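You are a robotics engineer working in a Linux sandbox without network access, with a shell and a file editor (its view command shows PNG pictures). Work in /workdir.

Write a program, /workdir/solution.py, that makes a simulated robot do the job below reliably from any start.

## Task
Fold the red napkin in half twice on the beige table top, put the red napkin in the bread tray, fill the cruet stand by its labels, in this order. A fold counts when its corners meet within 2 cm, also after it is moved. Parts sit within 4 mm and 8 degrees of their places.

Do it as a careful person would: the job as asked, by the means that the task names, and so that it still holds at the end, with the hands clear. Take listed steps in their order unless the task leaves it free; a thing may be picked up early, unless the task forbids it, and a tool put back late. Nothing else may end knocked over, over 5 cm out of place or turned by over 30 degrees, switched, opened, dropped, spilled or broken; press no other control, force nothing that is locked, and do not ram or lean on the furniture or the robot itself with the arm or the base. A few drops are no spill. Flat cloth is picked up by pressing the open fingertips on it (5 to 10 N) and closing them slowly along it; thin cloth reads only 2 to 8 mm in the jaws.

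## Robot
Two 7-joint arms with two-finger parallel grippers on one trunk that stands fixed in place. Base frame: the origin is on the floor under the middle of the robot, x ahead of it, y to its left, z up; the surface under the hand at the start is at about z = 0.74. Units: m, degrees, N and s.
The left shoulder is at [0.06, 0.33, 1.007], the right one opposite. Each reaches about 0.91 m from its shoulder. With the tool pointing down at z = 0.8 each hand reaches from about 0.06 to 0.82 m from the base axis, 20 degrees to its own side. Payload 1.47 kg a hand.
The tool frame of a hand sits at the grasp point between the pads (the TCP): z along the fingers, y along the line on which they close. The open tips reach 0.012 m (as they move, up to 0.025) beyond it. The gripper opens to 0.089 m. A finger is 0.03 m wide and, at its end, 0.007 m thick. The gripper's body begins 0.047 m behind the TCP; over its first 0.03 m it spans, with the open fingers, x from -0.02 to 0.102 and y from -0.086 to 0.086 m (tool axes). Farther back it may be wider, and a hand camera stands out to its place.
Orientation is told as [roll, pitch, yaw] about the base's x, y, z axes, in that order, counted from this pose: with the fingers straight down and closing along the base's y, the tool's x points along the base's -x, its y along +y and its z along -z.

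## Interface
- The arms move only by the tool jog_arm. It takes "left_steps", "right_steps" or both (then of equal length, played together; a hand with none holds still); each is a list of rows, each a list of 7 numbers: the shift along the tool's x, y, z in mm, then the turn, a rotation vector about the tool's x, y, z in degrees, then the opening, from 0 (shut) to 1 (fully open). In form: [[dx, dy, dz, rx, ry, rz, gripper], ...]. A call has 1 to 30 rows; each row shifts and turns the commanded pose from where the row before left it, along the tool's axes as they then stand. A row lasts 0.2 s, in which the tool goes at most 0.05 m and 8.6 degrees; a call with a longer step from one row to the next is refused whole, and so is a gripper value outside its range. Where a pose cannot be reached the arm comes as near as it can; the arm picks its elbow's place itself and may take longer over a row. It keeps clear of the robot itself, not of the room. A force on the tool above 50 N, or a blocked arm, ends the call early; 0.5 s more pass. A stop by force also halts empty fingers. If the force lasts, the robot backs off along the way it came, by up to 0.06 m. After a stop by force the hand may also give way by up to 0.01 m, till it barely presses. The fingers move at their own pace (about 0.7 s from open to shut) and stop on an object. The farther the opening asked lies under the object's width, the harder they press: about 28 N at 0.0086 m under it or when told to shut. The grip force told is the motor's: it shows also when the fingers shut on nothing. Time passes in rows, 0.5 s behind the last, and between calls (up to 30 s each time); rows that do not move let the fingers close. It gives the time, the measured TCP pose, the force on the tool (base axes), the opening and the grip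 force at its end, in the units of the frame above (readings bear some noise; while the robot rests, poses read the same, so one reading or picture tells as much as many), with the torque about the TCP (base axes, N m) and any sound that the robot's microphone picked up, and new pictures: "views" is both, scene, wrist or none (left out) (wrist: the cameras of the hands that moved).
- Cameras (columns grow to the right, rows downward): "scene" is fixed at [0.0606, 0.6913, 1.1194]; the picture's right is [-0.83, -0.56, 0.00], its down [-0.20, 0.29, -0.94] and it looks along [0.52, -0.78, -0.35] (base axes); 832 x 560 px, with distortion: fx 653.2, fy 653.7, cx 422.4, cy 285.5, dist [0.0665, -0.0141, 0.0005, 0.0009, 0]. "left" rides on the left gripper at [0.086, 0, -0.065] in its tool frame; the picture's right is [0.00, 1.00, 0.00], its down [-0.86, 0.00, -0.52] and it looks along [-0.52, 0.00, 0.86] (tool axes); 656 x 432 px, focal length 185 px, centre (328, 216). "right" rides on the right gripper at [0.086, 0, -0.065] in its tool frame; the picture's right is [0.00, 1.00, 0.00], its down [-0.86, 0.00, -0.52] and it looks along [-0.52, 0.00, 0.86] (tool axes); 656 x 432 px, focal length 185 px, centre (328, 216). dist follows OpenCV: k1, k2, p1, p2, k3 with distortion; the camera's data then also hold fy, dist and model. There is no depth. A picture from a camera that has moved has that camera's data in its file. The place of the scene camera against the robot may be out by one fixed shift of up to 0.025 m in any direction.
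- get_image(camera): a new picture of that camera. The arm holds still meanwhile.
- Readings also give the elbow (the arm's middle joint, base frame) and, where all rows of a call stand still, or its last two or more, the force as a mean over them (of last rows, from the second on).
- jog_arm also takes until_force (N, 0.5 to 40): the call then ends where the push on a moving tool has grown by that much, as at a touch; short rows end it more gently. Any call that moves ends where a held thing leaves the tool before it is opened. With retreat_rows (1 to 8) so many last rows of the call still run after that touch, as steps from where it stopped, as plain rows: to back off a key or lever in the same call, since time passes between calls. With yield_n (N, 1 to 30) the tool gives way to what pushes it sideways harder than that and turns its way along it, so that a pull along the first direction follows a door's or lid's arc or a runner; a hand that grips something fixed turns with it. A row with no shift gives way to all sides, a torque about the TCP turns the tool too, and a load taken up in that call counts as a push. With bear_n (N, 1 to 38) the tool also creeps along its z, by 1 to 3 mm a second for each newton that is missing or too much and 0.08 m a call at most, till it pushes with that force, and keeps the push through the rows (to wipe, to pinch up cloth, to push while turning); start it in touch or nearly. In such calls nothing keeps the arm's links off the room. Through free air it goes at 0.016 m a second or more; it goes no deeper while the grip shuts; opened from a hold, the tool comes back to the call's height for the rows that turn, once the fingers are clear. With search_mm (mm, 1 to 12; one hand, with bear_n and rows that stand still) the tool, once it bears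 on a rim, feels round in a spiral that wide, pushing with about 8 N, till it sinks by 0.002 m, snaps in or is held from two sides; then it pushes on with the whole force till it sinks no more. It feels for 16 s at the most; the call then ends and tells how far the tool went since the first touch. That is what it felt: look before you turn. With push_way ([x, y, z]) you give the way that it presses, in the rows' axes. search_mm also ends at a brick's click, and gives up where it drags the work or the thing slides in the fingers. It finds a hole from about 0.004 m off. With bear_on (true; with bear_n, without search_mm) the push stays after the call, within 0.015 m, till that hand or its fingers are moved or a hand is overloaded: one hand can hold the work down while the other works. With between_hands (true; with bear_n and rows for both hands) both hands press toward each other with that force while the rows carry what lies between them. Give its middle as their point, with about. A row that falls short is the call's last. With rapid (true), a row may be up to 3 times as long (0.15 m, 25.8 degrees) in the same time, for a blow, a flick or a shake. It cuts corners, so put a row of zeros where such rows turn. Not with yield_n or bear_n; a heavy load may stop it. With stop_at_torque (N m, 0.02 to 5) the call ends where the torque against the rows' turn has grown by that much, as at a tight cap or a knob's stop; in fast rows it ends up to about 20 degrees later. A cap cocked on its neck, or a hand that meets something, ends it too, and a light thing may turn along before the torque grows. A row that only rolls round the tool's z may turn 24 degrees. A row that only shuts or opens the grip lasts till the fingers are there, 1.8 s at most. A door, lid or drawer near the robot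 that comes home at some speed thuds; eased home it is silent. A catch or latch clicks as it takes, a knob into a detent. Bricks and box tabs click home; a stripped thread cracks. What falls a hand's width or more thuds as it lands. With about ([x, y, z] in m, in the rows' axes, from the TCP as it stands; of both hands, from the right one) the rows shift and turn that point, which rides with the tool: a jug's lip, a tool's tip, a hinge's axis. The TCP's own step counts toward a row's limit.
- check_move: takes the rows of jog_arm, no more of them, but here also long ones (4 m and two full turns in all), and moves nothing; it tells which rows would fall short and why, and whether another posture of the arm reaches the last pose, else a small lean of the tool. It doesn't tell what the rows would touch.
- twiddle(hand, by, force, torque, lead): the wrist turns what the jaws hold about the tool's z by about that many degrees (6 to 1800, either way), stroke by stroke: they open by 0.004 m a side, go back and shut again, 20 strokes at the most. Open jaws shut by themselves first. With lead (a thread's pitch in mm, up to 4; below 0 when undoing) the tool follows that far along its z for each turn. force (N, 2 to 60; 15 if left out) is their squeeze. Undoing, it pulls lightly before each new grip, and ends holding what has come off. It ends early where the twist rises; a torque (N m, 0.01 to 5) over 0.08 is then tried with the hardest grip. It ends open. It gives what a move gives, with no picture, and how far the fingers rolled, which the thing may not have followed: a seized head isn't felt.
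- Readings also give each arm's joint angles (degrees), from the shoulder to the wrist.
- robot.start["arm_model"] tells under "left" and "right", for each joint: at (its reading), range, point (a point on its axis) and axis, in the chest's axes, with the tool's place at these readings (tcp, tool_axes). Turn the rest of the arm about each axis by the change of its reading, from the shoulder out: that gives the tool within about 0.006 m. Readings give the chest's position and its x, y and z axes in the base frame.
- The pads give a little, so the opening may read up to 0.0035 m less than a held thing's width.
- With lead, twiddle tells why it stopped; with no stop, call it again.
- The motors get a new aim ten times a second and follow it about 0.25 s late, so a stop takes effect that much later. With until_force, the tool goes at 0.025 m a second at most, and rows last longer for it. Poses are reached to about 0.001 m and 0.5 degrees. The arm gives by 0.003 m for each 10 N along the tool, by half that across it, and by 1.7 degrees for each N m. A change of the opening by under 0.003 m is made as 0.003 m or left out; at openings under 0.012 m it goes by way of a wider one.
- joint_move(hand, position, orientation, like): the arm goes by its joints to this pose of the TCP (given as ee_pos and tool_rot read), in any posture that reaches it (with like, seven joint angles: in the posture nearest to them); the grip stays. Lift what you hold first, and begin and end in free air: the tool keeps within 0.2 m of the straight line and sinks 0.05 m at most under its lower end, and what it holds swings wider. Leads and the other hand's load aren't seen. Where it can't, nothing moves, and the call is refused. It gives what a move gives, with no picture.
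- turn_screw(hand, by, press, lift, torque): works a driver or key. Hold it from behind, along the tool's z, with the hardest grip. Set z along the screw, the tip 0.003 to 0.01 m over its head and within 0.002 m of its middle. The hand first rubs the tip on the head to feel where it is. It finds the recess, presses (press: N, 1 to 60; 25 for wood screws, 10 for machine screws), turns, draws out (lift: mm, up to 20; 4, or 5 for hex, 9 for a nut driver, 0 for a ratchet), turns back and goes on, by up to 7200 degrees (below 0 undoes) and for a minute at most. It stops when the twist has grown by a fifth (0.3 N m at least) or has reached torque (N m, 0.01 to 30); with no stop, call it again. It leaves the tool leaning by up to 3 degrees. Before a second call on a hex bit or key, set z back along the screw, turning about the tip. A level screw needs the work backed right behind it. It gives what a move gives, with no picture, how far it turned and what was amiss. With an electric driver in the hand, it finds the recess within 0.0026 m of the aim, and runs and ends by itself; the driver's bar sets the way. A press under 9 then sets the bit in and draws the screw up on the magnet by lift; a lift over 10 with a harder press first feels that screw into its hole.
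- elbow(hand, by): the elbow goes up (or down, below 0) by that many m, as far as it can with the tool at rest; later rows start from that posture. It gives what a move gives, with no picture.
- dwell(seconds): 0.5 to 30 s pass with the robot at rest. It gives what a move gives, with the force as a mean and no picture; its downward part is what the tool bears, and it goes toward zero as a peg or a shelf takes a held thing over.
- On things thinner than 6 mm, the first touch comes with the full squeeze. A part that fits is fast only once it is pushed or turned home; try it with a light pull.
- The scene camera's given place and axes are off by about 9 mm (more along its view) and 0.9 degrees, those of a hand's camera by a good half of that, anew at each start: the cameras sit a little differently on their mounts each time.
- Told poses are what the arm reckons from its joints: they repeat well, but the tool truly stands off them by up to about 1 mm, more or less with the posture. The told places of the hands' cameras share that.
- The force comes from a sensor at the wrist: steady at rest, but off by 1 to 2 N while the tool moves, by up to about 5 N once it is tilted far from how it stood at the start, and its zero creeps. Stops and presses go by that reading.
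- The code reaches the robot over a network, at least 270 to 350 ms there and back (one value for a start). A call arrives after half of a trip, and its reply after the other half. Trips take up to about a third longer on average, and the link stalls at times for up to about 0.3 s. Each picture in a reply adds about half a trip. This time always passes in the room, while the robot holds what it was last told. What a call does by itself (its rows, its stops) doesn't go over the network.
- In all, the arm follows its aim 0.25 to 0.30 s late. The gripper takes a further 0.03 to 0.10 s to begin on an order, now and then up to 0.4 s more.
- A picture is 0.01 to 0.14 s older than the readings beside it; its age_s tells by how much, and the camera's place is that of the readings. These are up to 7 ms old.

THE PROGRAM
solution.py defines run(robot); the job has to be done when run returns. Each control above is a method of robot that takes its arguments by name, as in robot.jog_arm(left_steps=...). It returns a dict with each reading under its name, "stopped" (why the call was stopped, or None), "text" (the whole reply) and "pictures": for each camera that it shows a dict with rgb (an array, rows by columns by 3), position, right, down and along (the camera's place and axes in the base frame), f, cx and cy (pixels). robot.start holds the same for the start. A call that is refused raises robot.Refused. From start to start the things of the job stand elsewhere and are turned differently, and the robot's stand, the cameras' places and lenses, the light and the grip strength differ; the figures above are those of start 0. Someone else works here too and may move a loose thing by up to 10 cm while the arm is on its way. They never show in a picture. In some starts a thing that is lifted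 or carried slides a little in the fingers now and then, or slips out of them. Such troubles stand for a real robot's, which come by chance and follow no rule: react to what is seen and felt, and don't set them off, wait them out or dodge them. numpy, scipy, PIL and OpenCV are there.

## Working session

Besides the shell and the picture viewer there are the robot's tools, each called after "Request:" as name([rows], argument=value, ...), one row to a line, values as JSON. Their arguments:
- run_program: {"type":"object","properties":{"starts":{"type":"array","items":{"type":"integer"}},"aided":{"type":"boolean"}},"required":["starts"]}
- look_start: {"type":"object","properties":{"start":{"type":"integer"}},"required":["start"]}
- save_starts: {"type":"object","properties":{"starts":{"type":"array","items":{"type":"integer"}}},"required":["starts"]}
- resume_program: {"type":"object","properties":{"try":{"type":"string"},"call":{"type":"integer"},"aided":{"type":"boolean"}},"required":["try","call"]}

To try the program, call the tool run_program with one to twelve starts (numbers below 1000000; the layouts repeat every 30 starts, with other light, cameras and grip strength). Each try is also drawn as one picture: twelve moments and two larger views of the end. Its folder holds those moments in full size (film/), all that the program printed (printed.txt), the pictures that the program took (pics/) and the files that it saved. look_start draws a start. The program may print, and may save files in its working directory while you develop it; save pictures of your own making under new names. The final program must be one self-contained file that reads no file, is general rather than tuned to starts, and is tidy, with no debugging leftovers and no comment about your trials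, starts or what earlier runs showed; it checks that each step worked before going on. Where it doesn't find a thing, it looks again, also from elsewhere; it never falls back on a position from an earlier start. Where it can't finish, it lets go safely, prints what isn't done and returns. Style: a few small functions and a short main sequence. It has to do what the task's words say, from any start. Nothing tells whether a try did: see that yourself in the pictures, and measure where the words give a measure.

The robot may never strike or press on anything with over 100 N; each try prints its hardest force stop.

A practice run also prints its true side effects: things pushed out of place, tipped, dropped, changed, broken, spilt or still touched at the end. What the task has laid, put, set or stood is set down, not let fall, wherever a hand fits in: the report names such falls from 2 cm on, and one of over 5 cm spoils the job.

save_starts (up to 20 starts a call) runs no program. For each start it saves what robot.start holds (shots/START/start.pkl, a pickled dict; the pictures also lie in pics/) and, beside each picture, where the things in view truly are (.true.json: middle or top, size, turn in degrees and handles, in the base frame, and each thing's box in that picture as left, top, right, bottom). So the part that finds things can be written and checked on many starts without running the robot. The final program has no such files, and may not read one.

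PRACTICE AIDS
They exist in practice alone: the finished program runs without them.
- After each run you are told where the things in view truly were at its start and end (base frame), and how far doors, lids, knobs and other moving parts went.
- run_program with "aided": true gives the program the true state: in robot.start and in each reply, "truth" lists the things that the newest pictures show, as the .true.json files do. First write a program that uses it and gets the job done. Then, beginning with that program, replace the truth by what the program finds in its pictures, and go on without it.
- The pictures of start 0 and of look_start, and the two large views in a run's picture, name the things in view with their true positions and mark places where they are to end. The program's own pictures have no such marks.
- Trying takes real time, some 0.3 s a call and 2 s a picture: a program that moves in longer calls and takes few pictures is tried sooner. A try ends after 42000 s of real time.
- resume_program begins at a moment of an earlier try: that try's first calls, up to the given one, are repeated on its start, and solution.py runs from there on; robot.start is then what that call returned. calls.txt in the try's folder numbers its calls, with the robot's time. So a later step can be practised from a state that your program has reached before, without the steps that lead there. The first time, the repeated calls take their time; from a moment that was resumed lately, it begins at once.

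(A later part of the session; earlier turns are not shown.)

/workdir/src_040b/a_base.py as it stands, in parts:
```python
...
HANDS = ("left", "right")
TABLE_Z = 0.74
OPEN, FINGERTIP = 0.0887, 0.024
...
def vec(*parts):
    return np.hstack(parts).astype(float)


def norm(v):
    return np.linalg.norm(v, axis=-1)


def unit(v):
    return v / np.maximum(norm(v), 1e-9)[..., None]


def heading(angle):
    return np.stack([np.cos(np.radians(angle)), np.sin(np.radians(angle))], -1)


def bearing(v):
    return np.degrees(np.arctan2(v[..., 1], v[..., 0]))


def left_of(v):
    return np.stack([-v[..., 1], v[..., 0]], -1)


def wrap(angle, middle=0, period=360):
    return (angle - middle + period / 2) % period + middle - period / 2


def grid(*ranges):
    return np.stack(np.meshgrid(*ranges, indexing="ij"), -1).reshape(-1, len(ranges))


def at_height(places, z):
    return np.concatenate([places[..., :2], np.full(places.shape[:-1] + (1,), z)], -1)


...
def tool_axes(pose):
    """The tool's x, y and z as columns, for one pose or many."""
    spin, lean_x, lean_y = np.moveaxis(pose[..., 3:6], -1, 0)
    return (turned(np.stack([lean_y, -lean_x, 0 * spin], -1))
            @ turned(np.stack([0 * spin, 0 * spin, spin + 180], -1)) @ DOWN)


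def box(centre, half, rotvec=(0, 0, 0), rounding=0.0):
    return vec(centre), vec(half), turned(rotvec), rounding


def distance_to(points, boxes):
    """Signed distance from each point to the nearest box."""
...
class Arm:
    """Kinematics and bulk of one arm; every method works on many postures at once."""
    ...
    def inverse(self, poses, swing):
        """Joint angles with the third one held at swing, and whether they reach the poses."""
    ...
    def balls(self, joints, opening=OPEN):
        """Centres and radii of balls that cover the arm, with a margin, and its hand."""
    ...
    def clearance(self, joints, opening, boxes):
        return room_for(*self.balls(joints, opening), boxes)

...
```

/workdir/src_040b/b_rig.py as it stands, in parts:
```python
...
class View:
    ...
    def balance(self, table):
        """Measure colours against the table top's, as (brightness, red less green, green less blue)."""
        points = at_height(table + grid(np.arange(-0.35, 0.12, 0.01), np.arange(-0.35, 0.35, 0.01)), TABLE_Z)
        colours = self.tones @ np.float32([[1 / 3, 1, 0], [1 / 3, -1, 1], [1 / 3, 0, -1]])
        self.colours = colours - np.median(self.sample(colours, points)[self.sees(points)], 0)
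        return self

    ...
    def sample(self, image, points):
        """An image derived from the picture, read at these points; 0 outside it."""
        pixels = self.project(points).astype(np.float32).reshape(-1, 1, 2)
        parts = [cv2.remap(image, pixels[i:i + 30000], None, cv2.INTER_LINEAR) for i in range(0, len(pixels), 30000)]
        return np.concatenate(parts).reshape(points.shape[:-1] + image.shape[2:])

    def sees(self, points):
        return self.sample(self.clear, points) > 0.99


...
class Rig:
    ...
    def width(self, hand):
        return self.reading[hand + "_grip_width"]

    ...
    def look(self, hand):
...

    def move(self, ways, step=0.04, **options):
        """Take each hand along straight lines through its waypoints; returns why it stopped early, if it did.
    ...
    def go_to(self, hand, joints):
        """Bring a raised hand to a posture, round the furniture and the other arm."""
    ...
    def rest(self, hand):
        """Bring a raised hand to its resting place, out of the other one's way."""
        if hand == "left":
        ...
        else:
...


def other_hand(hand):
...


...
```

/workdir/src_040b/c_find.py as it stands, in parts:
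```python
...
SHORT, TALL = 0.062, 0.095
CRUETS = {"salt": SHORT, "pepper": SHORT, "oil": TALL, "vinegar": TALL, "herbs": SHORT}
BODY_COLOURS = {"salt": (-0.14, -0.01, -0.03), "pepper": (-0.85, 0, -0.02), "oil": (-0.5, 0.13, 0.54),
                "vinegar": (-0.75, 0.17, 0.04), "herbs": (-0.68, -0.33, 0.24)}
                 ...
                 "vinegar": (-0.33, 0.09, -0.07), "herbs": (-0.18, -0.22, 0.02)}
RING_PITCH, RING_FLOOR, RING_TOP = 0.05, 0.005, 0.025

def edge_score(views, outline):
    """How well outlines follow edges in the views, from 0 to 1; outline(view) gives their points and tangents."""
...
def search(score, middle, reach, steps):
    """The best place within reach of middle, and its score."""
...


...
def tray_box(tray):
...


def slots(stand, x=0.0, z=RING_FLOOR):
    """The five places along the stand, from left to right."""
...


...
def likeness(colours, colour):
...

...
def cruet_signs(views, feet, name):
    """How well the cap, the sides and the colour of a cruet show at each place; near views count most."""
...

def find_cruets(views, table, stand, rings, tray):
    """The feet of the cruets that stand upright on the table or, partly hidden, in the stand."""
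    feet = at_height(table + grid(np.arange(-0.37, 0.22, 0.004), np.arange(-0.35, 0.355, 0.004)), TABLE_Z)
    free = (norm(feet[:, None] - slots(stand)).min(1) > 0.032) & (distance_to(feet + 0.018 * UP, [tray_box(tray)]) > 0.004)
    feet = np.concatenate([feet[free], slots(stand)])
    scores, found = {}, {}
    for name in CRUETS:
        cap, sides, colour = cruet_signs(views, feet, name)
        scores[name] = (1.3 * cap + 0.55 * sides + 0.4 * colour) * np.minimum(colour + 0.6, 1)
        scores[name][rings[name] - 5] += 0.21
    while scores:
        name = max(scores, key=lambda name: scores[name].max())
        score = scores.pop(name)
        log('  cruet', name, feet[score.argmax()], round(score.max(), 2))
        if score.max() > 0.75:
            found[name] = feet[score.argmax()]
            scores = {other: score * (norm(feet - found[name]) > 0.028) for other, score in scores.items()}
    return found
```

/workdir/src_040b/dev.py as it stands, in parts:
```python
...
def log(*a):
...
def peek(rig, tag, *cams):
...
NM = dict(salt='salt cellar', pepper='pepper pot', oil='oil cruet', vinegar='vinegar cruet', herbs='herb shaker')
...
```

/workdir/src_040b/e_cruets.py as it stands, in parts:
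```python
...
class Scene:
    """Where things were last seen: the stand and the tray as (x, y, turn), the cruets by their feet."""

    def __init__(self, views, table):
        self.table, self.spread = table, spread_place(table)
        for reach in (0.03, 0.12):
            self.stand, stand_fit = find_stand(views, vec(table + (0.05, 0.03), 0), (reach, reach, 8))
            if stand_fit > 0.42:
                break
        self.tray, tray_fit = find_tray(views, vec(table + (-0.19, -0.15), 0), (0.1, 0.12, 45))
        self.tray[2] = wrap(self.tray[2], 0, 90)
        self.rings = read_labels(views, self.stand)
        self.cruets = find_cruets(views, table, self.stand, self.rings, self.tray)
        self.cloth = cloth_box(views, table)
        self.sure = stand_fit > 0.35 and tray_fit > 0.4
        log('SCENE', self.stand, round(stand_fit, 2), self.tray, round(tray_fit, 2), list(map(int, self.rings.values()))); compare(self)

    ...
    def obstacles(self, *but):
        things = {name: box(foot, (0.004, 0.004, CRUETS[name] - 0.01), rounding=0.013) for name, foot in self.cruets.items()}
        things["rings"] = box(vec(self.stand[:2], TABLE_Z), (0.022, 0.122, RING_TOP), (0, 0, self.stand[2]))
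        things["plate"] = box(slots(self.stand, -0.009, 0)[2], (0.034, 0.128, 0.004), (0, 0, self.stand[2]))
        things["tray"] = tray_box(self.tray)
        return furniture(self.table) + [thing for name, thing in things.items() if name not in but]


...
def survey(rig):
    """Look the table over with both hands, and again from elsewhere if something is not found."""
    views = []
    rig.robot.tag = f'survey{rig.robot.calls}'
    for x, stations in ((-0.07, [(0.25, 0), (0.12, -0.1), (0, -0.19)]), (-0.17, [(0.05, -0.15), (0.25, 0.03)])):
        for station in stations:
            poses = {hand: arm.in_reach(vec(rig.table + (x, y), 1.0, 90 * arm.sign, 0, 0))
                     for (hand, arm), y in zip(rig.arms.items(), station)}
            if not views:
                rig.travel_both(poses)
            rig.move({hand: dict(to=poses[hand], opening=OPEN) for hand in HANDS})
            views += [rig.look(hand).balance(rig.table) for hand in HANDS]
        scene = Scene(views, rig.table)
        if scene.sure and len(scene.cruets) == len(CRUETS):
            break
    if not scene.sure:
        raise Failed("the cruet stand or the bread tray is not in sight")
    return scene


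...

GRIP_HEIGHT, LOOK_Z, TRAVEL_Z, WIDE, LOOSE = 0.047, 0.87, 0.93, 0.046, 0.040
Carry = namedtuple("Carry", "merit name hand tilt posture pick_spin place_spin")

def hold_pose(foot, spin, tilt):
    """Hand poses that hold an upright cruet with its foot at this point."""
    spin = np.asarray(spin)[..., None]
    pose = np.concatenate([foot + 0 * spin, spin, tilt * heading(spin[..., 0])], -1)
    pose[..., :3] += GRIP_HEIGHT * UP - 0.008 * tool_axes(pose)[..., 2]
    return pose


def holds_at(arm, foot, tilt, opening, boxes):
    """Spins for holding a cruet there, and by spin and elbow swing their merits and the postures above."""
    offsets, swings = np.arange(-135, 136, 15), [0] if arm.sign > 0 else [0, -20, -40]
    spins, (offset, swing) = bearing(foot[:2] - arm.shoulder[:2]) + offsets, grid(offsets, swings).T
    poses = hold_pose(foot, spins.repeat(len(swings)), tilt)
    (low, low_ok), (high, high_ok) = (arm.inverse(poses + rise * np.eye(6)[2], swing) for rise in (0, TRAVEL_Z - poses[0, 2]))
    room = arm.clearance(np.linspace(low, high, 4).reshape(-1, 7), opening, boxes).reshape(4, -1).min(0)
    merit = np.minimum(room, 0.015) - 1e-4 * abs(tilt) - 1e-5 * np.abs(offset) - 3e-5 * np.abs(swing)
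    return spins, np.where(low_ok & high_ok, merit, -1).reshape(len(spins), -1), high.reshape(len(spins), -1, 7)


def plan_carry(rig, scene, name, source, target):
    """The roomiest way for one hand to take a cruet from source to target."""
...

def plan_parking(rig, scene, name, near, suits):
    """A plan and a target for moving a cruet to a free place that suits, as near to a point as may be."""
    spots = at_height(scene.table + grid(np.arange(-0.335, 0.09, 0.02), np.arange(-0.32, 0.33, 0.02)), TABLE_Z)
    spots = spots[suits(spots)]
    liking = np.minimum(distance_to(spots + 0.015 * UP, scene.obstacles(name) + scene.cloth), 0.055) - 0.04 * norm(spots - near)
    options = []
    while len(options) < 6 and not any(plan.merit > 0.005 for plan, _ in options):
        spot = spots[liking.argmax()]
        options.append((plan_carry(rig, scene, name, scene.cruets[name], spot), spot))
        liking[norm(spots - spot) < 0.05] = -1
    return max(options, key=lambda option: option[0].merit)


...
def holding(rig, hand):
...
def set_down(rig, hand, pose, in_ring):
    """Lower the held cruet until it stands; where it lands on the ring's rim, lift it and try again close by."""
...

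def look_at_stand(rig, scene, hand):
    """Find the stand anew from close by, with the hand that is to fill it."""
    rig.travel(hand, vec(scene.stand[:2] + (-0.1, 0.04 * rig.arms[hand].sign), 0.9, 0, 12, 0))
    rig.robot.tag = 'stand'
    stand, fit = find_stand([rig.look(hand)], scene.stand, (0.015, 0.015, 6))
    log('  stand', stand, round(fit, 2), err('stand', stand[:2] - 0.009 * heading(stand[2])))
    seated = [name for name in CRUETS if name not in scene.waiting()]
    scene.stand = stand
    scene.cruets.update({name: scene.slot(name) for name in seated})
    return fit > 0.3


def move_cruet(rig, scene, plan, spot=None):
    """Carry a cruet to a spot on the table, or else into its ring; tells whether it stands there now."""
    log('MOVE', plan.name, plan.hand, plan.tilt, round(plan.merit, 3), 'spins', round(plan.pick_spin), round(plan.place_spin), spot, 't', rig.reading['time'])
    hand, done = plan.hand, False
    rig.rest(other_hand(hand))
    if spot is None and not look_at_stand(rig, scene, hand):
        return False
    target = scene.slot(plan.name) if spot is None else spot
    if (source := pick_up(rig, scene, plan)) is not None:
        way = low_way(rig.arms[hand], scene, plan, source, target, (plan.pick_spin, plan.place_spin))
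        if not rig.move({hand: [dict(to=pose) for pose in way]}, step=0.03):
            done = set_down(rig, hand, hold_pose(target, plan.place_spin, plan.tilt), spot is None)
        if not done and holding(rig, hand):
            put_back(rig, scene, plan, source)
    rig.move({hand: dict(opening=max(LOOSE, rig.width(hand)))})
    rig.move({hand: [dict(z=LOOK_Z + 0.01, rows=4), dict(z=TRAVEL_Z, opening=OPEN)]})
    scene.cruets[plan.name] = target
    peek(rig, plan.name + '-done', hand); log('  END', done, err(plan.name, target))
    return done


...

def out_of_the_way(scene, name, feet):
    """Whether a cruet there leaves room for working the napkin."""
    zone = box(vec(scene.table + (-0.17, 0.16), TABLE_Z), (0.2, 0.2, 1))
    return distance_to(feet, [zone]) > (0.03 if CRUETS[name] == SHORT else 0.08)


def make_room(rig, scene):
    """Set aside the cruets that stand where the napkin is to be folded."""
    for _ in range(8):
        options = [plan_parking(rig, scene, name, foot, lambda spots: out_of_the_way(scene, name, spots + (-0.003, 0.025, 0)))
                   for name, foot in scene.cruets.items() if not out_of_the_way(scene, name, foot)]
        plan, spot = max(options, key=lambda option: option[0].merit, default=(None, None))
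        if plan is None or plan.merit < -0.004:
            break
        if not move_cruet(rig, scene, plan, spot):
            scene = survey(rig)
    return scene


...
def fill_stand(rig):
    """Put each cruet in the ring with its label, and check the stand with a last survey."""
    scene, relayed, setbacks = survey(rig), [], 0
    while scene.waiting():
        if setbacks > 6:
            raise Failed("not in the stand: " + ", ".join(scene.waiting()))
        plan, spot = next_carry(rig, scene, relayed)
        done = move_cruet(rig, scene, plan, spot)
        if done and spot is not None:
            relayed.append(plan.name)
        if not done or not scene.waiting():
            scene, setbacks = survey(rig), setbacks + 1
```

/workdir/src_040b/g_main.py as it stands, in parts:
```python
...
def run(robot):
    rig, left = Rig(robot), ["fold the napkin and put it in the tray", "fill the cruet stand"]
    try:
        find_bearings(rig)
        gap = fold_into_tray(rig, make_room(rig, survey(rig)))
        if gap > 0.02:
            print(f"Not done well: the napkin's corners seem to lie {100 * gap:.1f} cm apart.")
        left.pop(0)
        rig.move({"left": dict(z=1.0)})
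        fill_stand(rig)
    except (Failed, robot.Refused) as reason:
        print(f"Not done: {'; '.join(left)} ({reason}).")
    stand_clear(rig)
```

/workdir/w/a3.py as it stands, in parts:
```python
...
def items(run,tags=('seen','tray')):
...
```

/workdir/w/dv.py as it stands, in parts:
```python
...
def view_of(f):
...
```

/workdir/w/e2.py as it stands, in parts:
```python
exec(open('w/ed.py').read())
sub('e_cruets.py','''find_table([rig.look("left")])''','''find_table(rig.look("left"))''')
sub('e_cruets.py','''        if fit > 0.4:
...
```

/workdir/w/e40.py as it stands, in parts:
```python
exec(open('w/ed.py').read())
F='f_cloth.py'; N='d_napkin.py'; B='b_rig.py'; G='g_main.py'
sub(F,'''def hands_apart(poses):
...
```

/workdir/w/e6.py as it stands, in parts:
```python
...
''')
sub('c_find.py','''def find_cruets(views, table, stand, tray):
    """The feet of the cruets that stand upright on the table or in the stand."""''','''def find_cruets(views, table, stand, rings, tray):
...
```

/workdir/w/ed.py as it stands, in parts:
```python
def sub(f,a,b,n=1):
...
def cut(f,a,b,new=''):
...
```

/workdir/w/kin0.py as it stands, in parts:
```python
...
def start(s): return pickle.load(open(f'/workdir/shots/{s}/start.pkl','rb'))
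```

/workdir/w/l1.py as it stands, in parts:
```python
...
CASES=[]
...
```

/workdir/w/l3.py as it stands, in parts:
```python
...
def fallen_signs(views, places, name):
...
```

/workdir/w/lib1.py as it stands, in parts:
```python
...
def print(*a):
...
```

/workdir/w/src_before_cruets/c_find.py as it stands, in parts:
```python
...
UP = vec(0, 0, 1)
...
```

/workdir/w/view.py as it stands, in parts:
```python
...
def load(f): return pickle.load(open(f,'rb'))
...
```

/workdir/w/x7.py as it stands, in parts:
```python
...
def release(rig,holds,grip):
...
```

```bash
cd /workdir; cat > w/e1.py <<'E'
exec(open('w/ed.py').read())
sub('c_find.py','''RING_PITCH,''','''SIDE_UP_COLOURS = {**BODY_COLOURS, "salt": (0.3, -0.05, -0.11), "pepper": (-0.66, -0.04, -0.14), "herbs": (-0.45, -0.45, 0.26)}
RADIUS, RING_PITCH,''')
sub('c_find.py','= 0.05, 0.005, 0.025','= 0.016, 0.05, 0.005, 0.025')
cut('c_find.py','def find_cruets','','''def fallen_signs(view, places, name):
    """How well outline, colour and cap show of a cruet that lies at each (x, y, bearing of its cap), and how near it is."""
    length, cap = CRUETS[name], 0.0125 if CRUETS[name] == SHORT else 0.0085
    middle, axis = at_height(places, TABLE_Z + RADIUS)[:, None], at_height(heading(places[:, 2]), 0)[:, None]
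    across = unit(np.cross(axis, view.position - middle))
    crown = np.cross(across, axis) * np.sign((axis * (view.position - middle)).sum(2, keepdims=True))

    def points(shares, offsets):
        share, offset = grid(shares, offsets).T[..., None]
        return middle + (share - 0.5) * length * axis + offset * across

    sides = np.concatenate([points((0.08, 0.22, 0.36, 0.5), (-0.0155, 0.0155)), points((0.83, 0.93), (-cap, cap))], 1)
    ends = np.concatenate([points([0], (-0.008, 0, 0.008)) + 0.013 * crown, points([1], (-0.004, 0.004)) - 0.8 * cap * crown], 1)
    body, lid, around = (view.sample(view.colours, points(*where)) for where in (
        ((0.06, 0.28, 0.5, 0.72), (-0.008, 0.008)), ([0.93], vec(-0.7, 0, 0.7) * cap), ((0.3, 0.93), (-0.021, 0.021))))
    ground, own = np.clip(np.median(around, 1), (-0.3, -0.1, -0.05), (0.3, 0.1, 0.05))[:, None], np.median(body, 1)[:, None]
    metal = np.tanh((ground - lid)[..., 1:].sum(2) / 0.1).mean(1) * np.tanh(norm(lid - own) / 0.3).mean(1)
    shape = (1.4 * edge_score([view], lambda _: (sides, axis)) + 0.7 * edge_score([view], lambda _: (ends, across))
             + 0.6 * metal - 0.3 * np.tanh(norm(body - own) / 0.3).mean(1))
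    return (shape * likeness(body - ground, SIDE_UP_COLOURS[name]).mean(1),
            view.sees(sides).all(1) * np.minimum(0.33 / norm(view.position - middle[:, 0]), 1) ** 4)


def find_fallen(views, name, middle, reach):
    """Where a cruet lies on its side, as (x, y, bearing of its cap), and how well it fits there."""
    def score(places):
        values, weights = np.moveaxis([fallen_signs(view, places, name) for view in views], 1, 0)
        return (values * weights).sum(0) / np.maximum(weights.sum(0), 0.8)

    return search(score, middle, reach, vec(0.006, 0.006, 20))


def find_cruets(views, table, stand, rings, tray):
    """The feet of the cruets that stand on the table or, partly hidden, in the stand; and where the fallen ones lie."""
    feet = at_height(table + grid(np.arange(-0.37, 0.22, 0.004), np.arange(-0.35, 0.355, 0.004)), TABLE_Z)
    free = (norm(feet[:, None] - slots(stand)).min(1) > 0.032) & (distance_to(feet + 0.018 * UP, [tray_box(tray)]) > 0.004)
    feet = np.concatenate([feet[free], slots(stand)])
    scores, found, fallen = {}, {}, {}
    for name in CRUETS:
        cap, sides, colour = cruet_signs(views, feet, name)
        scores[name] = (1.3 * cap + 0.55 * sides + 0.4 * colour) * np.minimum(colour + 0.6, 1)
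        scores[name][rings[name] - 5] += 0.21
    while scores:
        name = max(scores, key=lambda name: scores[name].max())
        score = scores.pop(name)
        log('  cruet', name, feet[score.argmax()], round(score.max(), 2))
        if score.max() < 1.15:
            place, fit = find_fallen(views, name, vec(table - (0.08, 0), 0), (0.29, 0.35, 170))
            log('  fallen', name, place, round(fit, 2), err(name, place))
            if fit > max(0.6, 0.75 * score.max()):
                fallen[name] = place
        if name not in fallen and score.max() > 0.75:
            found[name] = feet[score.argmax()]
            scores = {other: score * (norm(feet - found[name]) > 0.028) for other, score in scores.items()}
    return found, fallen
''')
sub('e_cruets.py','self.cruets = find_cruets','self.cruets, self.fallen = find_cruets')
sub('e_cruets.py','the cruets by their feet."""','the upright cruets by their feet."""')
sub('e_cruets.py','''        things["rings"] =''','''        things.update({name: box(vec(place[:2], TABLE_Z + RADIUS), (CRUETS[name] / 2 - 0.01, 0.004, 0.004), place[2] * UP, 0.013)
                       for name, place in self.fallen.items()})
        things["rings"] =''')
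sub('e_cruets.py','len(scene.cruets) == len(CRUETS)','len(scene.cruets) + len(scene.fallen) == len(CRUETS)')
cut('e_cruets.py','def hold_pose','def holds_at','''def grasp_pose(grasps, short=0.018):
    """Hand poses for grasps (x, y, z, spin, lean towards the camera's side), with the TCP so far short of that point."""
    pose = np.concatenate([grasps[..., :4], grasps[..., 4:] * heading(grasps[..., 3])], -1)
    pose[..., :3] -= short * tool_axes(pose)[..., 2]
    return pose


def hold_pose(foot, spin, tilt):
    """Hand poses that hold an upright cruet with its foot at this point."""
    spin = np.asarray(spin)[..., None]
    return grasp_pose(np.concatenate([foot + GRIP_HEIGHT * UP + 0 * spin, spin, tilt + 0 * spin], -1), 0.008)


''')
sub('e_cruets.py','''def plan_parking(rig, scene, name, near, suits):
    """A plan and a target for moving a cruet to a free place that suits, as near to a point as may be."""
    spots = at_height(scene.table + grid(np.arange(-0.335, 0.09, 0.02), np.arange(-0.32, 0.33, 0.02)), TABLE_Z)
    spots = spots[suits(spots)]
    liking = np.minimum(distance_to(spots + 0.015 * UP, scene.obstacles(name) + scene.cloth), 0.055) - 0.04 * norm(spots - near)
    options = []
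    while len(options) < 6 and not any(plan.merit > 0.005 for plan, _ in options):
        spot = spots[liking.argmax()]
        options.append((plan_carry(rig, scene, name, scene.cruets[name], spot), spot))
        liking[norm(spots - spot) < 0.05] = -1
    return''','''def free_spots(scene, name, near, count, suits=None):
    """So many free places on the table for a cruet, the roomiest and nearest to a point first."""
    spots = at_height(scene.table + grid(np.arange(-0.335, 0.09, 0.02), np.arange(-0.32, 0.33, 0.02)), TABLE_Z)
    spots = spots[suits(spots)] if suits else spots
    liking = np.minimum(distance_to(spots + 0.015 * UP, scene.obstacles(name) + scene.cloth), 0.055) - 0.04 * norm(spots - near)
    for _ in range(count):
        yield (spot := spots[liking.argmax()])
        liking[norm(spots - spot) < 0.05] = -1


def plan_parking(rig, scene, name, near, suits):
    """A plan and a target for moving a cruet to a free place that suits, as near to a point as may be."""
    options = []
    for spot in free_spots(scene, name, near, 6, suits):
        options.append((plan_carry(rig, scene, name, scene.cruets[name], spot), spot))
        if options[-1][0].merit > 0.005:
            break
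    return''')
sub('e_cruets.py','def out_of_the_way','''def lying_grasp(arm, name, place, tilt):
    """The grasp on a fallen cruet by which it stands upright once the hand leans by tilt."""
    spin = wrap(place[2] + 180 * (tilt < 0), bearing(place[:2] - arm.shoulder[:2]))
    return vec(place[:2] + (WAIST - CRUETS[name] / 2) * heading(place[2]), TABLE_Z + RADIUS, spin, tilt - 90 * np.sign(tilt))


def righting_way(first, last):
    """The hand's poses from one grasp up, over and down to the other."""
    first_up, last_up = (vec(grasp[:2], TABLE_Z + 0.15, grasp[3:]) for grasp in (first, last))
    return grasp_pose(np.vstack([np.linspace(first, first_up, 4)[:3], np.linspace(first_up, last_up, 12), last]))


def plan_righting(rig, scene, name):
    """The roomiest way to stand a fallen cruet on a free spot: (merit, hand, tilt, posture above it, last grasp)."""
    place, plans = scene.fallen[name], []
    boxes = scene.obstacles(name) + [box(vec(scene.table, TABLE_Z - 0.035), (0.38, 0.36, 0.02))]
    spots = np.array(list(free_spots(scene, name, vec(place[:2], TABLE_Z), 12))).repeat(11, 0)
    for (hand, arm), tilt, swing in itertools.product(rig.arms.items(), (62, 50, 76, -45), (0, -30)):
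        def room(poses):
            joints, reached = arm.inverse(poses, swing)
            return np.where(reached, np.minimum(arm.clearance(joints, LOOSE, boxes), 0.015), -1), joints

        first = lying_grasp(arm, name, place, tilt)
        spins = bearing(spots[:, :2] - arm.shoulder[:2]) + np.resize(np.arange(-150, 151, 30), len(spots))
        lasts = np.c_[spots + WAIST * UP, spins, np.full(len(spots), tilt)]
        effort = 3e-5 * np.abs(spins - first[3]) + 0.02 * norm(spots[:, :2] - place[:2]) - 3e-5 * swing
        for best in np.argsort(effort - room(grasp_pose(lasts))[0])[:3]:
            rooms, joints = room(righting_way(first, lasts[best]))
            plans.append((rooms.min() - 0.3 * effort[best], hand, tilt, joints[3], lasts[best]))
    return max(plans, key=lambda plan: plan[0])


def stand_up(rig, scene, name):
    """Grip a fallen cruet, turn it upright and stand it on a free spot."""
    merit, hand, tilt, posture, last = plan_righting(rig, scene, name)
    log('RIGHTING', name, hand, tilt, round(merit, 3), scene.fallen[name], last, posture.round(), 't', rig.reading['time'])
    if merit < -0.02:
        return
    rig.rest(other_hand(hand))
    rig.go_to(hand, posture)
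    rig.move({hand: dict(opening=OPEN)})
    rig.robot.tag = 'fallen'
    place, fit = find_fallen([rig.look(hand).balance(scene.table)], name, scene.fallen[name], (0.012, 0.012, 20))
    way = righting_way(lying_grasp(rig.arms[hand], name, place, tilt), last)
    log('  close', place, round(fit, 2), err(name, place))
    if fit > 0.4 and not rig.move({hand: dict(to=way[1], opening=WIDE, rows=4)}):
        rig.move({hand: dict(to=way[0])}, until_force=4)
        rig.move({hand: dict(opening=0)})
        peek(rig, 'lying', hand); log('  want', way[0], rig.width(hand))
        if holding(rig, hand):
            rig.move({hand: [dict(to=pose) for pose in way[1:-1]]}, step=0.03)
            set_down(rig, hand, way[-1], False)
    release(rig, hand, WIDE)
    peek(rig, 'stood', hand); log('  STOOD', err(name, last))


def take_stock(rig):
    """Survey the table, and stand up any cruet that has fallen."""
    scene = survey(rig)
    for _ in range(3):
        if scene.fallen:
            stand_up(rig, scene, next(iter(scene.fallen)))
            scene = survey(rig)
    return scene


def out_of_the_way''')
sub('e_cruets.py','''    rig.move({hand: dict(opening=max(LOOSE, rig.width(hand)))})
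    rig.move({hand: [dict(z=LOOK_Z + 0.01, rows=4), dict(z=TRAVEL_Z, opening=OPEN)]})
''','''    release(rig, hand, LOOSE)
''')
sub('e_cruets.py','def look_at_stand','''def release(rig, hand, opening):
    rig.move({hand: dict(opening=max(opening, rig.width(hand)))})
    rig.move({hand: [dict(z=LOOK_Z + 0.01, rows=4), dict(z=TRAVEL_Z, opening=OPEN)]})


def look_at_stand''')
sub('e_cruets.py','GRIP_HEIGHT, LOOK_Z, TRAVEL_Z, WIDE, LOOSE = 0.047,','GRIP_HEIGHT, WAIST, LOOK_Z, TRAVEL_Z, WIDE, LOOSE = 0.047, 0.033,')
sub('e_cruets.py','''        if not move_cruet(rig, scene, plan, spot):
            scene = survey(rig)''','''        if not move_cruet(rig, scene, plan, spot):
            scene = take_stock(rig)''')
sub('e_cruets.py','scene, relayed, setbacks = survey(rig), [], 0','scene, relayed, setbacks = take_stock(rig), [], 0')
sub('e_cruets.py','scene, setbacks = survey(rig), setbacks + 1','scene, setbacks = take_stock(rig), setbacks + 1')
sub('g_main.py','make_room(rig, survey(rig))','make_room(rig, take_stock(rig))')
E
python3 w/e1.py; cat > w/l4.py <<'E'
__name__='x'; exec(open('/workdir/w/l1.py').read())
def compare(s): pass
def err(*a): return ''
class R: pass
rig=R(); st=pickle.load(open(glob.glob('shots/*/start.pkl')[0],'rb')); rig.arms={h:Arm(st,h) for h in HANDS}
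done=set()
for r,name,fs in CASES:
    t=load(fs[0])['truth'][NM[name]]
    if r in done or t['centre'][2]<.5: continue
    done.add(r); vs=[view_of(f) for f in fs][:6]; t0=time.time(); sc=Scene(vs,vs[0].T); print(r,name,t['centre'],sc.fallen,list(sc.cruets),round(time.time()-t0))
    for n in sc.fallen:
        t0=time.time(); p=plan_righting(rig,sc,n); print('    ',round(p[0],3),*p[1:],round(time.time()-t0))
        a=rig.arms[p[1]]; j=a.inverse(righting_way(lying_grasp(a,n,sc.fallen[n],p[2]),p[4]),p[3][2])[0]; print(j[[0,3,6,9,12,14,15]].round())
E
python3 w/l4.py
```

```text
040_start911 herbs [0.534, 0.0, 0.756] {'herbs': array([   0.537,    0.004, -130.   ])} ['pepper', 'vinegar', 'oil', 'salt'] 12
     0.014 left 62 [ 45.267  25.527   0.     95.945 -31.081  64.902 -69.689] [   0.555    0.07     0.773 -117.706   62.   ] 1
[[  44.   38.    0.   99.  -37.   51.  -60.]
 [  45.   26.    0.   96.  -31.   65.  -70.]
 [  34.   22.    0.   98.   -4.   60.  -91.]
 [  23.   24.    0.   96.   23.   66. -111.]
 [  11.   32.    0.   91.   44.   79. -126.]
 [   5.   39.    0.   88.   55.   89. -132.]
 [   6.   51.    0.   86.   56.   83. -141.]]
040_start919 salt [0.577, -0.291, 0.756] {'salt': array([  0.578,  -0.291, 118.   ])} ['vinegar', 'pepper', 'oil', 'herbs'] 12
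     0.005 right 76 [  9.617   9.595   0.    117.133 -17.406  50.102 -97.54 ] [ 0.555  0.05   0.773 97.507 76.   ] 1
[[   8.   24.    0.  122.  -25.   32.  -88.]
 [  10.   10.    0.  117.  -17.   50.  -98.]
 [  10.   16.    0.  107.   12.   60. -108.]
 [  10.   22.    0.  103.   39.   65. -116.]
 [  12.   29.    0.  104.   67.   69. -128.]
 [  16.   35.    0.  104.   87.   74. -138.]
 [  16.   51.    0.   98.   89.   74. -148.]]
040_start900 pepper [0.626, 0.013, 0.756] {'pepper': array([  0.627,   0.015, 128.   ])} ['oil', 'vinegar', 'herbs', 'salt'] 11
     0.015 right 62 [ 41.272  43.187   0.     68.211 -29.389  72.709 -76.795] [ 0.625  0.01   0.773 91.034 62.   ] 1
[[  40.   53.    0.   73.  -33.   60.  -69.]
 [  41.   43.    0.   68.  -29.   73.  -77.]
 [  33.   43.    0.   65.   -4.   72.  -84.]
 [  24.   39.    0.   74.   23.   66.  -93.]
 [  17.   35.    0.   88.   54.   61. -110.]
 [  14.   35.    0.   96.   75.   63. -124.]
 [  14.   49.    0.   92.   81.   61. -135.]]
040_start905 salt [0.589, -0.358, 0.756] {'salt': array([   0.591,   -0.357, -178.   ])} ['vinegar', 'herbs', 'oil', 'pepper'] 12
     -0.042 right 76 [ 26.221   6.642 -30.    124.883   7.872  35.637 168.94 ] [  0.595  -0.01    0.773 -59.12   76.   ] 1
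[[ 29.  26. -30. 127.  39.  20. 145.]
 [ 26.   7. -30. 125.   8.  36. 169.]
 [ 34.  26. -30.  95.   8.  72. 148.]
 [ 44.  49. -30.  63.  -3.  97. 132.]
 [ 59.  63. -30.  51. -25. 101. 119.]
 [ 70.  63. -30.  63. -43.  91. 120.]
 [ 68.  79. -30.  53. -38.  88. 125.]]
032_start695 herbs [0.636, -0.05, 0.756] {'herbs': array([   0.637,   -0.052, -163.   ])} ['vinegar', 'pepper', 'oil', 'salt'] 12
     -0.005 left 76 [  37.232   40.628    0.      71.552  -13.078   60.183 -119.994] [   0.375    0.01     0.773 -165.442   76.   ] 1
[[  37.   50.    0.   77.  -16.   45. -116.]
 [  37.   41.    0.   72.  -13.   60. -120.]
 [  33.   40.    0.   69.    8.   78. -133.]
 [  28.   43.    0.   66.   23.   97. -140.]
 [  24.   47.    0.   70.   35.  111. -144.]
 [  22.   50.    0.   76.   42.  119. -146.]
 [  23.   64.    0.   71.   39.  112. -152.]]
030_start633 salt [0.63, -0.119, 0.756] {'salt': array([  0.628,  -0.119, -20.   ])} ['oil', 'herbs', 'pepper'] 27
     0.002 right 76 [16.707 41.369  0.    66.326  8.376 83.674 34.951] [  0.605  -0.11    0.773 -38.021  76.   ] 1
[[ 17.  49.   0.  75.   9.  67.  33.]
 [ 17.  41.   0.  66.   8.  84.  35.]
 [ 23.  23.   0.  99. -10.  52.  54.]
 [ 30.  17.   0. 113. -48.  41.  94.]
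 [ 39.  22.   0. 115. -78.  58. 129.]
 [ 46.  30.   0. 112. -86.  75. 141.]
 [ 46.  47.   0. 106. -89.  75. 152.]]
```

```bash
cd /workdir; cat > w/e1.py <<'E'
exec(open('w/ed.py').read())
cut('e_cruets.py','def plan_righting','def stand_up','''def plan_righting(rig, scene, name):
    """The roomiest way to stand a fallen cruet on a free spot: (merit, hand, tilt, posture above it, last grasp).

    One that is hemmed in is gripped from straight above (tilt 90 or -90) and only laid in the open.
    """
    place, plans = scene.fallen[name], []
    boxes = scene.obstacles(name) + [box(vec(scene.table, TABLE_Z - 0.035), (0.38, 0.36, 0.02))]
    spots = np.array(list(free_spots(scene, name, vec(scene.table + (-0.1, 0.05), TABLE_Z), 14))).repeat(11, 0)
    for (hand, arm), tilt, swing in itertools.product(rig.arms.items(), (62, 50, 76, -42, 90, -90), (0, -30)):
        def room(poses):
            joints, reached = arm.inverse(poses, swing)
            return np.where(reached, np.minimum(arm.clearance(joints, LOOSE, boxes), 0.015), -1), joints

        first, stands = lying_grasp(arm, name, place, tilt), abs(tilt) < 90
        spins = bearing(spots[:, :2] - arm.shoulder[:2]) + np.resize(np.arange(-150, 151, 30), len(spots))
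        lasts = np.c_[spots + (WAIST if stands else RADIUS) * UP, spins, np.full(len(spots), tilt * stands)]
        effort = 3e-5 * np.abs(spins - first[3]) + 0.02 * norm(spots[:, :2] - place[:2]) - 3e-5 * swing
        if not stands:
            effort = 0.025 + 0.05 * norm(spots - spots[0]) - 0.01 * np.sign(tilt) * heading(spins)[:, 0]
        for best in np.argsort(effort - room(grasp_pose(lasts))[0])[:3]:
            rooms, joints = room(righting_way(first, lasts[best]))
            plans.append((rooms.min() - 0.3 * effort[best], hand, tilt, joints[3], lasts[best]))
    log('  plans', sorted({(h, t): round(float(m), 3) for m, h, t, *_ in sorted(plans, key=lambda p: p[0])}.items(), key=lambda p: -p[1])[:5])
    return max(plans, key=lambda plan: plan[0])


''')
E
python3 w/e1.py; cat > w/l4.py <<'E'
__name__='x'; exec(open('/workdir/w/l1.py').read())
def compare(s): pass
def err(*a): return ''
def log(*a):
    if a[0]=='  plans': print(*a)
class R: pass
rig=R(); st=pickle.load(open(glob.glob('shots/*/start.pkl')[0],'rb')); rig.arms={h:Arm(st,h) for h in HANDS}
done=set(); SC=[]
for r,name,fs in CASES:
    t=load(fs[0])['truth'][NM[name]]
    if r in done or t['centre'][2]<.5: continue
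    done.add(r); vs=[view_of(f) for f in fs][:6]; t0=time.time(); sc=Scene(vs,vs[0].T); print(r,name,t['centre'],sc.fallen,sc.tray,sc.table); SC.append(sc)
    for n in sc.fallen:
        t0=time.time(); p=plan_righting(rig,sc,n); print('    ',round(p[0],3),*p[1:],round(time.time()-t0))
pickle.dump([s.__dict__ for s in SC],open('w/sc.pkl','wb'))
def log(*a): pass
for sc in SC[:4:3]:
  n=next(iter(sc.fallen)); sp=next(free_spots(sc,n,vec(sc.table+(-.1,.05),.74),1)); print(sp)
  for th in range(0,360,30):
    sc.fallen[n]=vec(sp[:2],th); p=plan_righting(rig,sc,n); print(th,round(p[0],3),*p[1:3],end=' | ')
E
python3 w/l4.py
```

```text
040_start911 herbs [0.534, 0.0, 0.756] {'herbs': array([   0.537,    0.004, -130.   ])} [  0.444  -0.242 -10.5  ] [ 0.61 -0.05]
  plans [(('left', -42), 0.015), (('right', 76), 0.014), (('right', 62), 0.014), (('right', -42), 0.014), (('left', 76), 0.014)]
     0.015 left -42 [ 52.526  31.701   0.     92.801 -48.459  75.752 123.904] [  0.575   0.05    0.773  61.472 -42.   ] 1
040_start919 salt [0.577, -0.291, 0.756] {'salt': array([  0.578,  -0.291, 118.   ])} [ 0.393 -0.221 10.5  ] [ 0.61 -0.05]
  plans [(('right', 76), 0.005), (('right', -90), 0.004), (('right', 90), 0.004), (('right', 62), -0.002), (('right', -42), -0.008)]
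     0.005 right 76 [  9.617   9.595   0.    117.133 -17.406  50.102 -97.54 ] [  0.375   0.05    0.773 170.334  76.   ] 1
040_start900 pepper [0.626, 0.013, 0.756] {'pepper': array([  0.627,   0.015, 128.   ])} [ 0.435 -0.246  0.75 ] [ 0.66 -0.05]
  plans [(('right', 62), 0.015), (('right', -42), 0.015), (('right', 76), 0.014), (('left', 76), 0.014), (('left', 62), 0.014)]
     0.015 right 62 [ 41.272  43.187   0.     68.211 -29.389  72.709 -76.795] [  0.565  -0.01    0.773 122.356  62.   ] 1
040_start905 salt [0.589, -0.358, 0.756] {'salt': array([   0.59 ,   -0.357, -178.   ])} [ 0.526 -0.197  2.7  ] [ 0.71 -0.05]
  plans [(('right', 76), -0.041), (('right', 90), -0.048), (('right', -90), -0.048), (('left', 62), -1.002), (('right', -42), -1.002)]
     -0.041 right 76 [ 26.299   6.514 -30.    125.026   7.745  35.596 169.   ] [  0.455  -0.01    0.773 -80.995  76.   ] 1
032_start695 herbs [0.636, -0.05, 0.756] {'herbs': array([   0.637,   -0.052, -163.   ])} [ 0.524 -0.199  3.   ] [ 0.71 -0.05]
  plans [(('left', 76), -0.005), (('right', 76), -0.006), (('left', -90), -0.007), (('left', 90), -0.007), (('left', 62), -0.012)]
     -0.005 left 76 [  37.232   40.628    0.      71.552  -13.078   60.183 -119.994] [   0.375    0.01     0.773 -165.442   76.   ] 1
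030_start633 salt [0.63, -0.119, 0.756] {'salt': array([  0.628,  -0.119, -20.   ])} [ 0.46  -0.262 -4.05 ] [ 0.66 -0.05]
  plans [(('right', -90), 0.01), (('right', 90), 0.009), (('right', 76), 0.002), (('left', -42), -1.0), (('right', 62), -1.0)]
     0.01 right -90 [  20.218   29.421    0.      86.783    0.008   63.793 -139.788] [  0.605  -0.11    0.756 171.979   0.   ] 1
[ 0.575 -0.01   0.74 ]
0 0.015 right 76 | 30 0.015 right 76 | 60 0.014 left 76 | 90 0.015 left -42 | 120 0.014 right 62 | 150 0.014 right 62 | 180 0.014 left 62 | 210 0.014 left 62 | 240 0.015 left -42 | 270 0.015 left 76 | 300 0.015 right 76 | 330 0.015 right 76 | [ 0.615 -0.01   0.74 ]
0 0.015 right 76 | 30 0.014 left 76 | 60 0.014 left 62 | 90 0.014 left 62 | 120 0.015 right 62 | 150 0.014 right 62 | 180 0.014 left -42 | 210 0.014 left 76 | 240 0.014 left 76 | 270 0.015 left 76 | 300 0.015 right 62 | 330 0.015 right 76 | 
```

```bash
cd /workdir; cat > w/l5.py <<'E'
exec(open('/workdir/w/dv.py').read())
class R: pass
rig=R(); st=pickle.load(open(glob.glob('shots/*/start.pkl')[0],'rb')); rig.arms={h:Arm(st,h) for h in HANDS}
sc=Scene.__new__(Scene); sc.__dict__=pickle.load(open('w/sc.pkl','rb'))[3]
arm=rig.arms['right']; B=sc.obstacles('salt'); print(sc.cruets)
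for tilt in (90,-90,-42,76):
  for sw in (30,0,-30,-60):
    g=lying_grasp(arm,'salt',sc.fallen['salt'],tilt); P=righting_way(g,g)[:4]; j,ok=arm.inverse(P,sw); c,r=arm.balls(j,LOOSE)
    D=np.array([distance_to(c,[b])-r for b in B]); i=np.unravel_index(D.argmin(),D.shape); print(tilt,sw,ok,D.min().round(3),'box,pose,ball',list(map(int,i)),c[i[1],i[2]],j[0].round())
E
python3 w/l5.py
```

```text
{'vinegar': array([ 0.724, -0.188,  0.74 ]), 'herbs': array([0.784, 0.172, 0.74 ]), 'pepper': array([ 0.688, -0.264,  0.74 ]), 'oil': array([ 0.76 , -0.272,  0.74 ])}
90 30 [False False False False] -0.073 box,pose,ball [0, 0, 9] [ 0.532 -0.452  1.021] [-31.  31.  30. 114. -23.  41. 169.]
90 0 [False False False False] -0.054 box,pose,ball [0, 1, 9] [ 0.508 -0.433  1.065] [ -3.  27.   0. 115.   0.  38. 169.]
90 -30 [ True  True  True  True] -0.044 box,pose,ball [0, 3, 9] [ 0.499 -0.423  1.155] [ 26.  31. -30. 114.  23.  41. 159.]
90 -60 [ True  True  True  True] -0.026 box,pose,ball [0, 3, 9] [ 0.488 -0.405  1.155] [ 50.  48. -60. 111.  53.  54. 141.]
-90 30 [ True  True  True  True] -0.073 box,pose,ball [0, 0, 9] [ 0.532 -0.452  1.021] [-31.  31.  30. 114. -23.  41.  11.]
-90 0 [ True  True  True  True] -0.054 box,pose,ball [0, 3, 9] [ 0.508 -0.433  1.155] [ -3.  27.   0. 115.   0.  38.  -5.]
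-90 -30 [ True  True  True  True] -0.044 box,pose,ball [0, 3, 9] [ 0.499 -0.423  1.155] [ 26.  31. -30. 114.  23.  41. -21.]
-90 -60 [ True  True  True  True] -0.026 box,pose,ball [0, 3, 9] [ 0.489 -0.405  1.155] [ 50.  48. -60. 111.  53.  54. -39.]
-42 30 [False False False False] -0.018 box,pose,ball [1, 3, 9] [ 0.347 -0.45   1.015] [-33.  38.  30. 146.   6. -48. -24.]
-42 0 [False False False False] -0.029 box,pose,ball [1, 3, 9] [ 0.355 -0.459  1.024] [ -7.  34.   0. 146.  -9. -48.  -0.]
-42 -30 [False False False False] -0.045 box,pose,ball [1, 0, 9] [ 0.369 -0.468  0.905] [ 19.  39. -30. 145. -22. -52.  23.]
-42 -60 [False False False False] -0.069 box,pose,ball [1, 1, 9] [ 0.402 -0.473  0.985] [ 45.  60. -60. 141. -33. -64.  57.]
76 30 [False False False False] -0.082 box,pose,ball [0, 0, 9] [ 0.481 -0.461  1.002] [-36.  26.  30. 128. -33.  18. 169.]
76 0 [False False False False] -0.045 box,pose,ball [0, 3, 9] [ 0.444 -0.432  1.126] [ -3.  22.   0. 129.   5.  15. 169.]
76 -30 [ True  True  True  True] -0.038 box,pose,ball [0, 3, 9] [ 0.439 -0.426  1.125] [ 29.  26. -30. 127.  39.  20. 145.]
76 -60 [ True  True  True  True] -0.024 box,pose,ball [0, 3, 9] [ 0.431 -0.414  1.123] [ 56.  43. -60. 123.  69.  37. 128.]
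```

```bash
cd /workdir; cat > w/e1.py <<'E'
exec(open('w/ed.py').read())
cut('e_cruets.py','def grasp_pose','def hold_pose','''def grasp_pose(grasps, short=0.018):
    """Hand poses for grasps (x, y, z, spin, lean towards the camera's side, lean to its left), the TCP so far short."""
    ahead = heading(grasps[..., 3])
    pose = np.concatenate([grasps[..., :4], grasps[..., 4:5] * ahead + grasps[..., 5:] * left_of(ahead)], -1)
    pose[..., :3] -= short * tool_axes(pose)[..., 2]
    return pose


''')
sub('e_cruets.py','spin, tilt + 0 * spin], -1), 0.008)','spin, (tilt, 0) + 0 * spin], -1), 0.008)')
cut('e_cruets.py','def lying_grasp','def righting_way','''def lying_grasp(arm, name, place, tilt, roll):
    """The grasp on a fallen cruet by which it stands upright once the hand leans by tilt."""
    spin = wrap(place[2] + 180 * (tilt < 0), bearing(place[:2] - arm.shoulder[:2]))
    waist = place[:2] + (WAIST - CRUETS[name] / 2) * heading(place[2])
    return vec(waist, TABLE_Z + RADIUS, spin, tilt - 90 * np.sign(tilt), roll)


''')
cut('e_cruets.py','def plan_righting','def stand_up','''def plan_righting(rig, scene, name):
    """The roomiest way to stand a fallen cruet on a free spot: (merit, hand, grip, posture above it, last grasp).

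    One that is hemmed in is gripped from above (tilt 90 or -90) and only laid in the open.
    """
    place, plans = scene.fallen[name], []
    grips = [(62, 0), (50, 0), (76, 0), (-42, 0), *itertools.product((90, -90), (0, 14, -14))]
    boxes = scene.obstacles(name) + [box(vec(scene.table, TABLE_Z - 0.035), (0.38, 0.36, 0.02))]
    spots = np.array(list(free_spots(scene, name, vec(scene.table + (-0.1, 0.05), TABLE_Z), 14))).repeat(11, 0)
    for (hand, arm), (tilt, roll), swing in itertools.product(rig.arms.items(), grips, (0, -30)):
        def room(poses):
            joints, reached = arm.inverse(poses, swing)
            return np.where(reached, np.minimum(arm.clearance(joints, LOOSE, boxes), 0.015), -1), joints

        first, stands = lying_grasp(arm, name, place, tilt, roll), abs(tilt) < 90
        spins = bearing(spots[:, :2] - arm.shoulder[:2]) + np.resize(np.arange(-150, 151, 30), len(spots))
        lasts = np.c_[spots + (WAIST if stands else RADIUS) * UP, spins, np.outer(np.ones(len(spots)), (tilt * stands, 0))]
        effort = 3e-5 * (np.abs(spins - first[3]) - swing + 2 * abs(tilt - 62)) + 0.02 * norm(spots[:, :2] - place[:2])
        if not stands:
            effort = 0.03 + 0.05 * norm(spots - spots[0]) + 5e-4 * abs(roll) - 3e-5 * swing
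        for best in np.argsort(effort - room(grasp_pose(lasts))[0])[:3]:
            rooms, joints = room(righting_way(first, lasts[best]))
            plans.append((rooms.min() - 0.3 * effort[best], hand, (tilt, roll), joints[3], lasts[best]))
    log('  plans', sorted({(h, t): round(float(m), 3) for m, h, t, *_ in sorted(plans, key=lambda p: p[0])}.items(), key=lambda p: -p[1])[:5])
    return max(plans, key=lambda plan: plan[0])


''')
sub('e_cruets.py','merit, hand, tilt, posture, last = plan','merit, hand, grip, posture, last = plan')
sub('e_cruets.py',"name, hand, tilt, round(merit","name, hand, grip, round(merit")
sub('e_cruets.py','name, place, tilt), last)','name, place, *grip), last)')
E
python3 w/e1.py; cat > w/l5.py <<'E'
exec(open('/workdir/w/dv.py').read())
def log(*a):
    if a[0]=='  plans': print(*a)
class R: pass
rig=R(); st=pickle.load(open(glob.glob('shots/*/start.pkl')[0],'rb')); rig.arms={h:Arm(st,h) for h in HANDS}
for d in pickle.load(open('w/sc.pkl','rb')):
    sc=Scene.__new__(Scene); sc.__dict__=d; n=next(iter(sc.fallen)); t0=time.time(); p=plan_righting(rig,sc,n); print('    ',round(p[0],3),*p[1:],round(time.time()-t0))
print(hold_pose(vec(.5,0,.74),30.,20), hold_pose(np.zeros((2,3,3)),np.zeros((2,3)),20).shape)
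E
python3 w/l5.py
```

```text
  plans [(('right', (76, 0)), 0.014), (('right', (62, 0)), 0.014), (('left', (76, 0)), 0.014), (('left', (62, 0)), 0.014), (('left', (-42, 0)), 0.013)]
     0.014 left (62, 0) [ 45.267  25.527   0.     95.945 -31.081  64.902 -69.689] [  0.575  -0.01    0.773 -93.427  62.      0.   ] 2
  plans [(('right', (76, 0)), 0.005), (('right', (-90, 0)), -0.001), (('right', (90, 0)), -0.001), (('right', (62, 0)), -0.002), (('right', (-42, 0)), -0.01)]
     0.005 right (76, 0) [  9.617   9.595   0.    117.133 -17.406  50.102 -97.54 ] [  0.375   0.05    0.773 170.334  76.      0.   ] 2
  plans [(('right', (62, 0)), 0.015), (('right', (76, 0)), 0.014), (('left', (76, 0)), 0.014), (('left', (62, 0)), 0.014), (('right', (50, 0)), 0.013)]
     0.015 right (62, 0) [ 41.272  43.187   0.     68.211 -29.389  72.709 -76.795] [  0.565  -0.01    0.773 122.356  62.      0.   ] 2
  plans [(('right', (-90, -14)), -0.012), (('right', (76, 0)), -0.042), (('right', (90, 0)), -0.053), (('right', (-90, 0)), -0.053), (('right', (-90, 14)), -0.095)]
     -0.012 right (-90, -14) [ 30.237  16.525 -30.    109.781  -7.034  55.833   3.238] [   0.615   -0.01     0.756 -120.038    0.       0.   ] 2
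  plans [(('left', (76, 0)), -0.005), (('right', (76, 0)), -0.006), (('left', (62, 0)), -0.012), (('left', (-90, 0)), -0.012), (('left', (90, 0)), -0.012)]
     -0.005 left (76, 0) [  37.232   40.628    0.      71.552  -13.078   60.183 -119.994] [   0.375    0.01     0.773 -165.442   76.       0.   ] 2
  plans [(('right', (-90, 0)), 0.006), (('right', (90, 0)), 0.005), (('right', (-90, -14)), 0.004), (('right', (90, 14)), 0.004), (('right', (-90, 14)), 0.004)]
     0.006 right (-90, 0) [  20.218   29.421    0.      86.783    0.008   63.793 -139.788] [   0.605   -0.11     0.756 -128.021    0.       0.   ] 2
[ 0.498 -0.001  0.795 30.    17.321 10.   ] (2, 3, 6)
```

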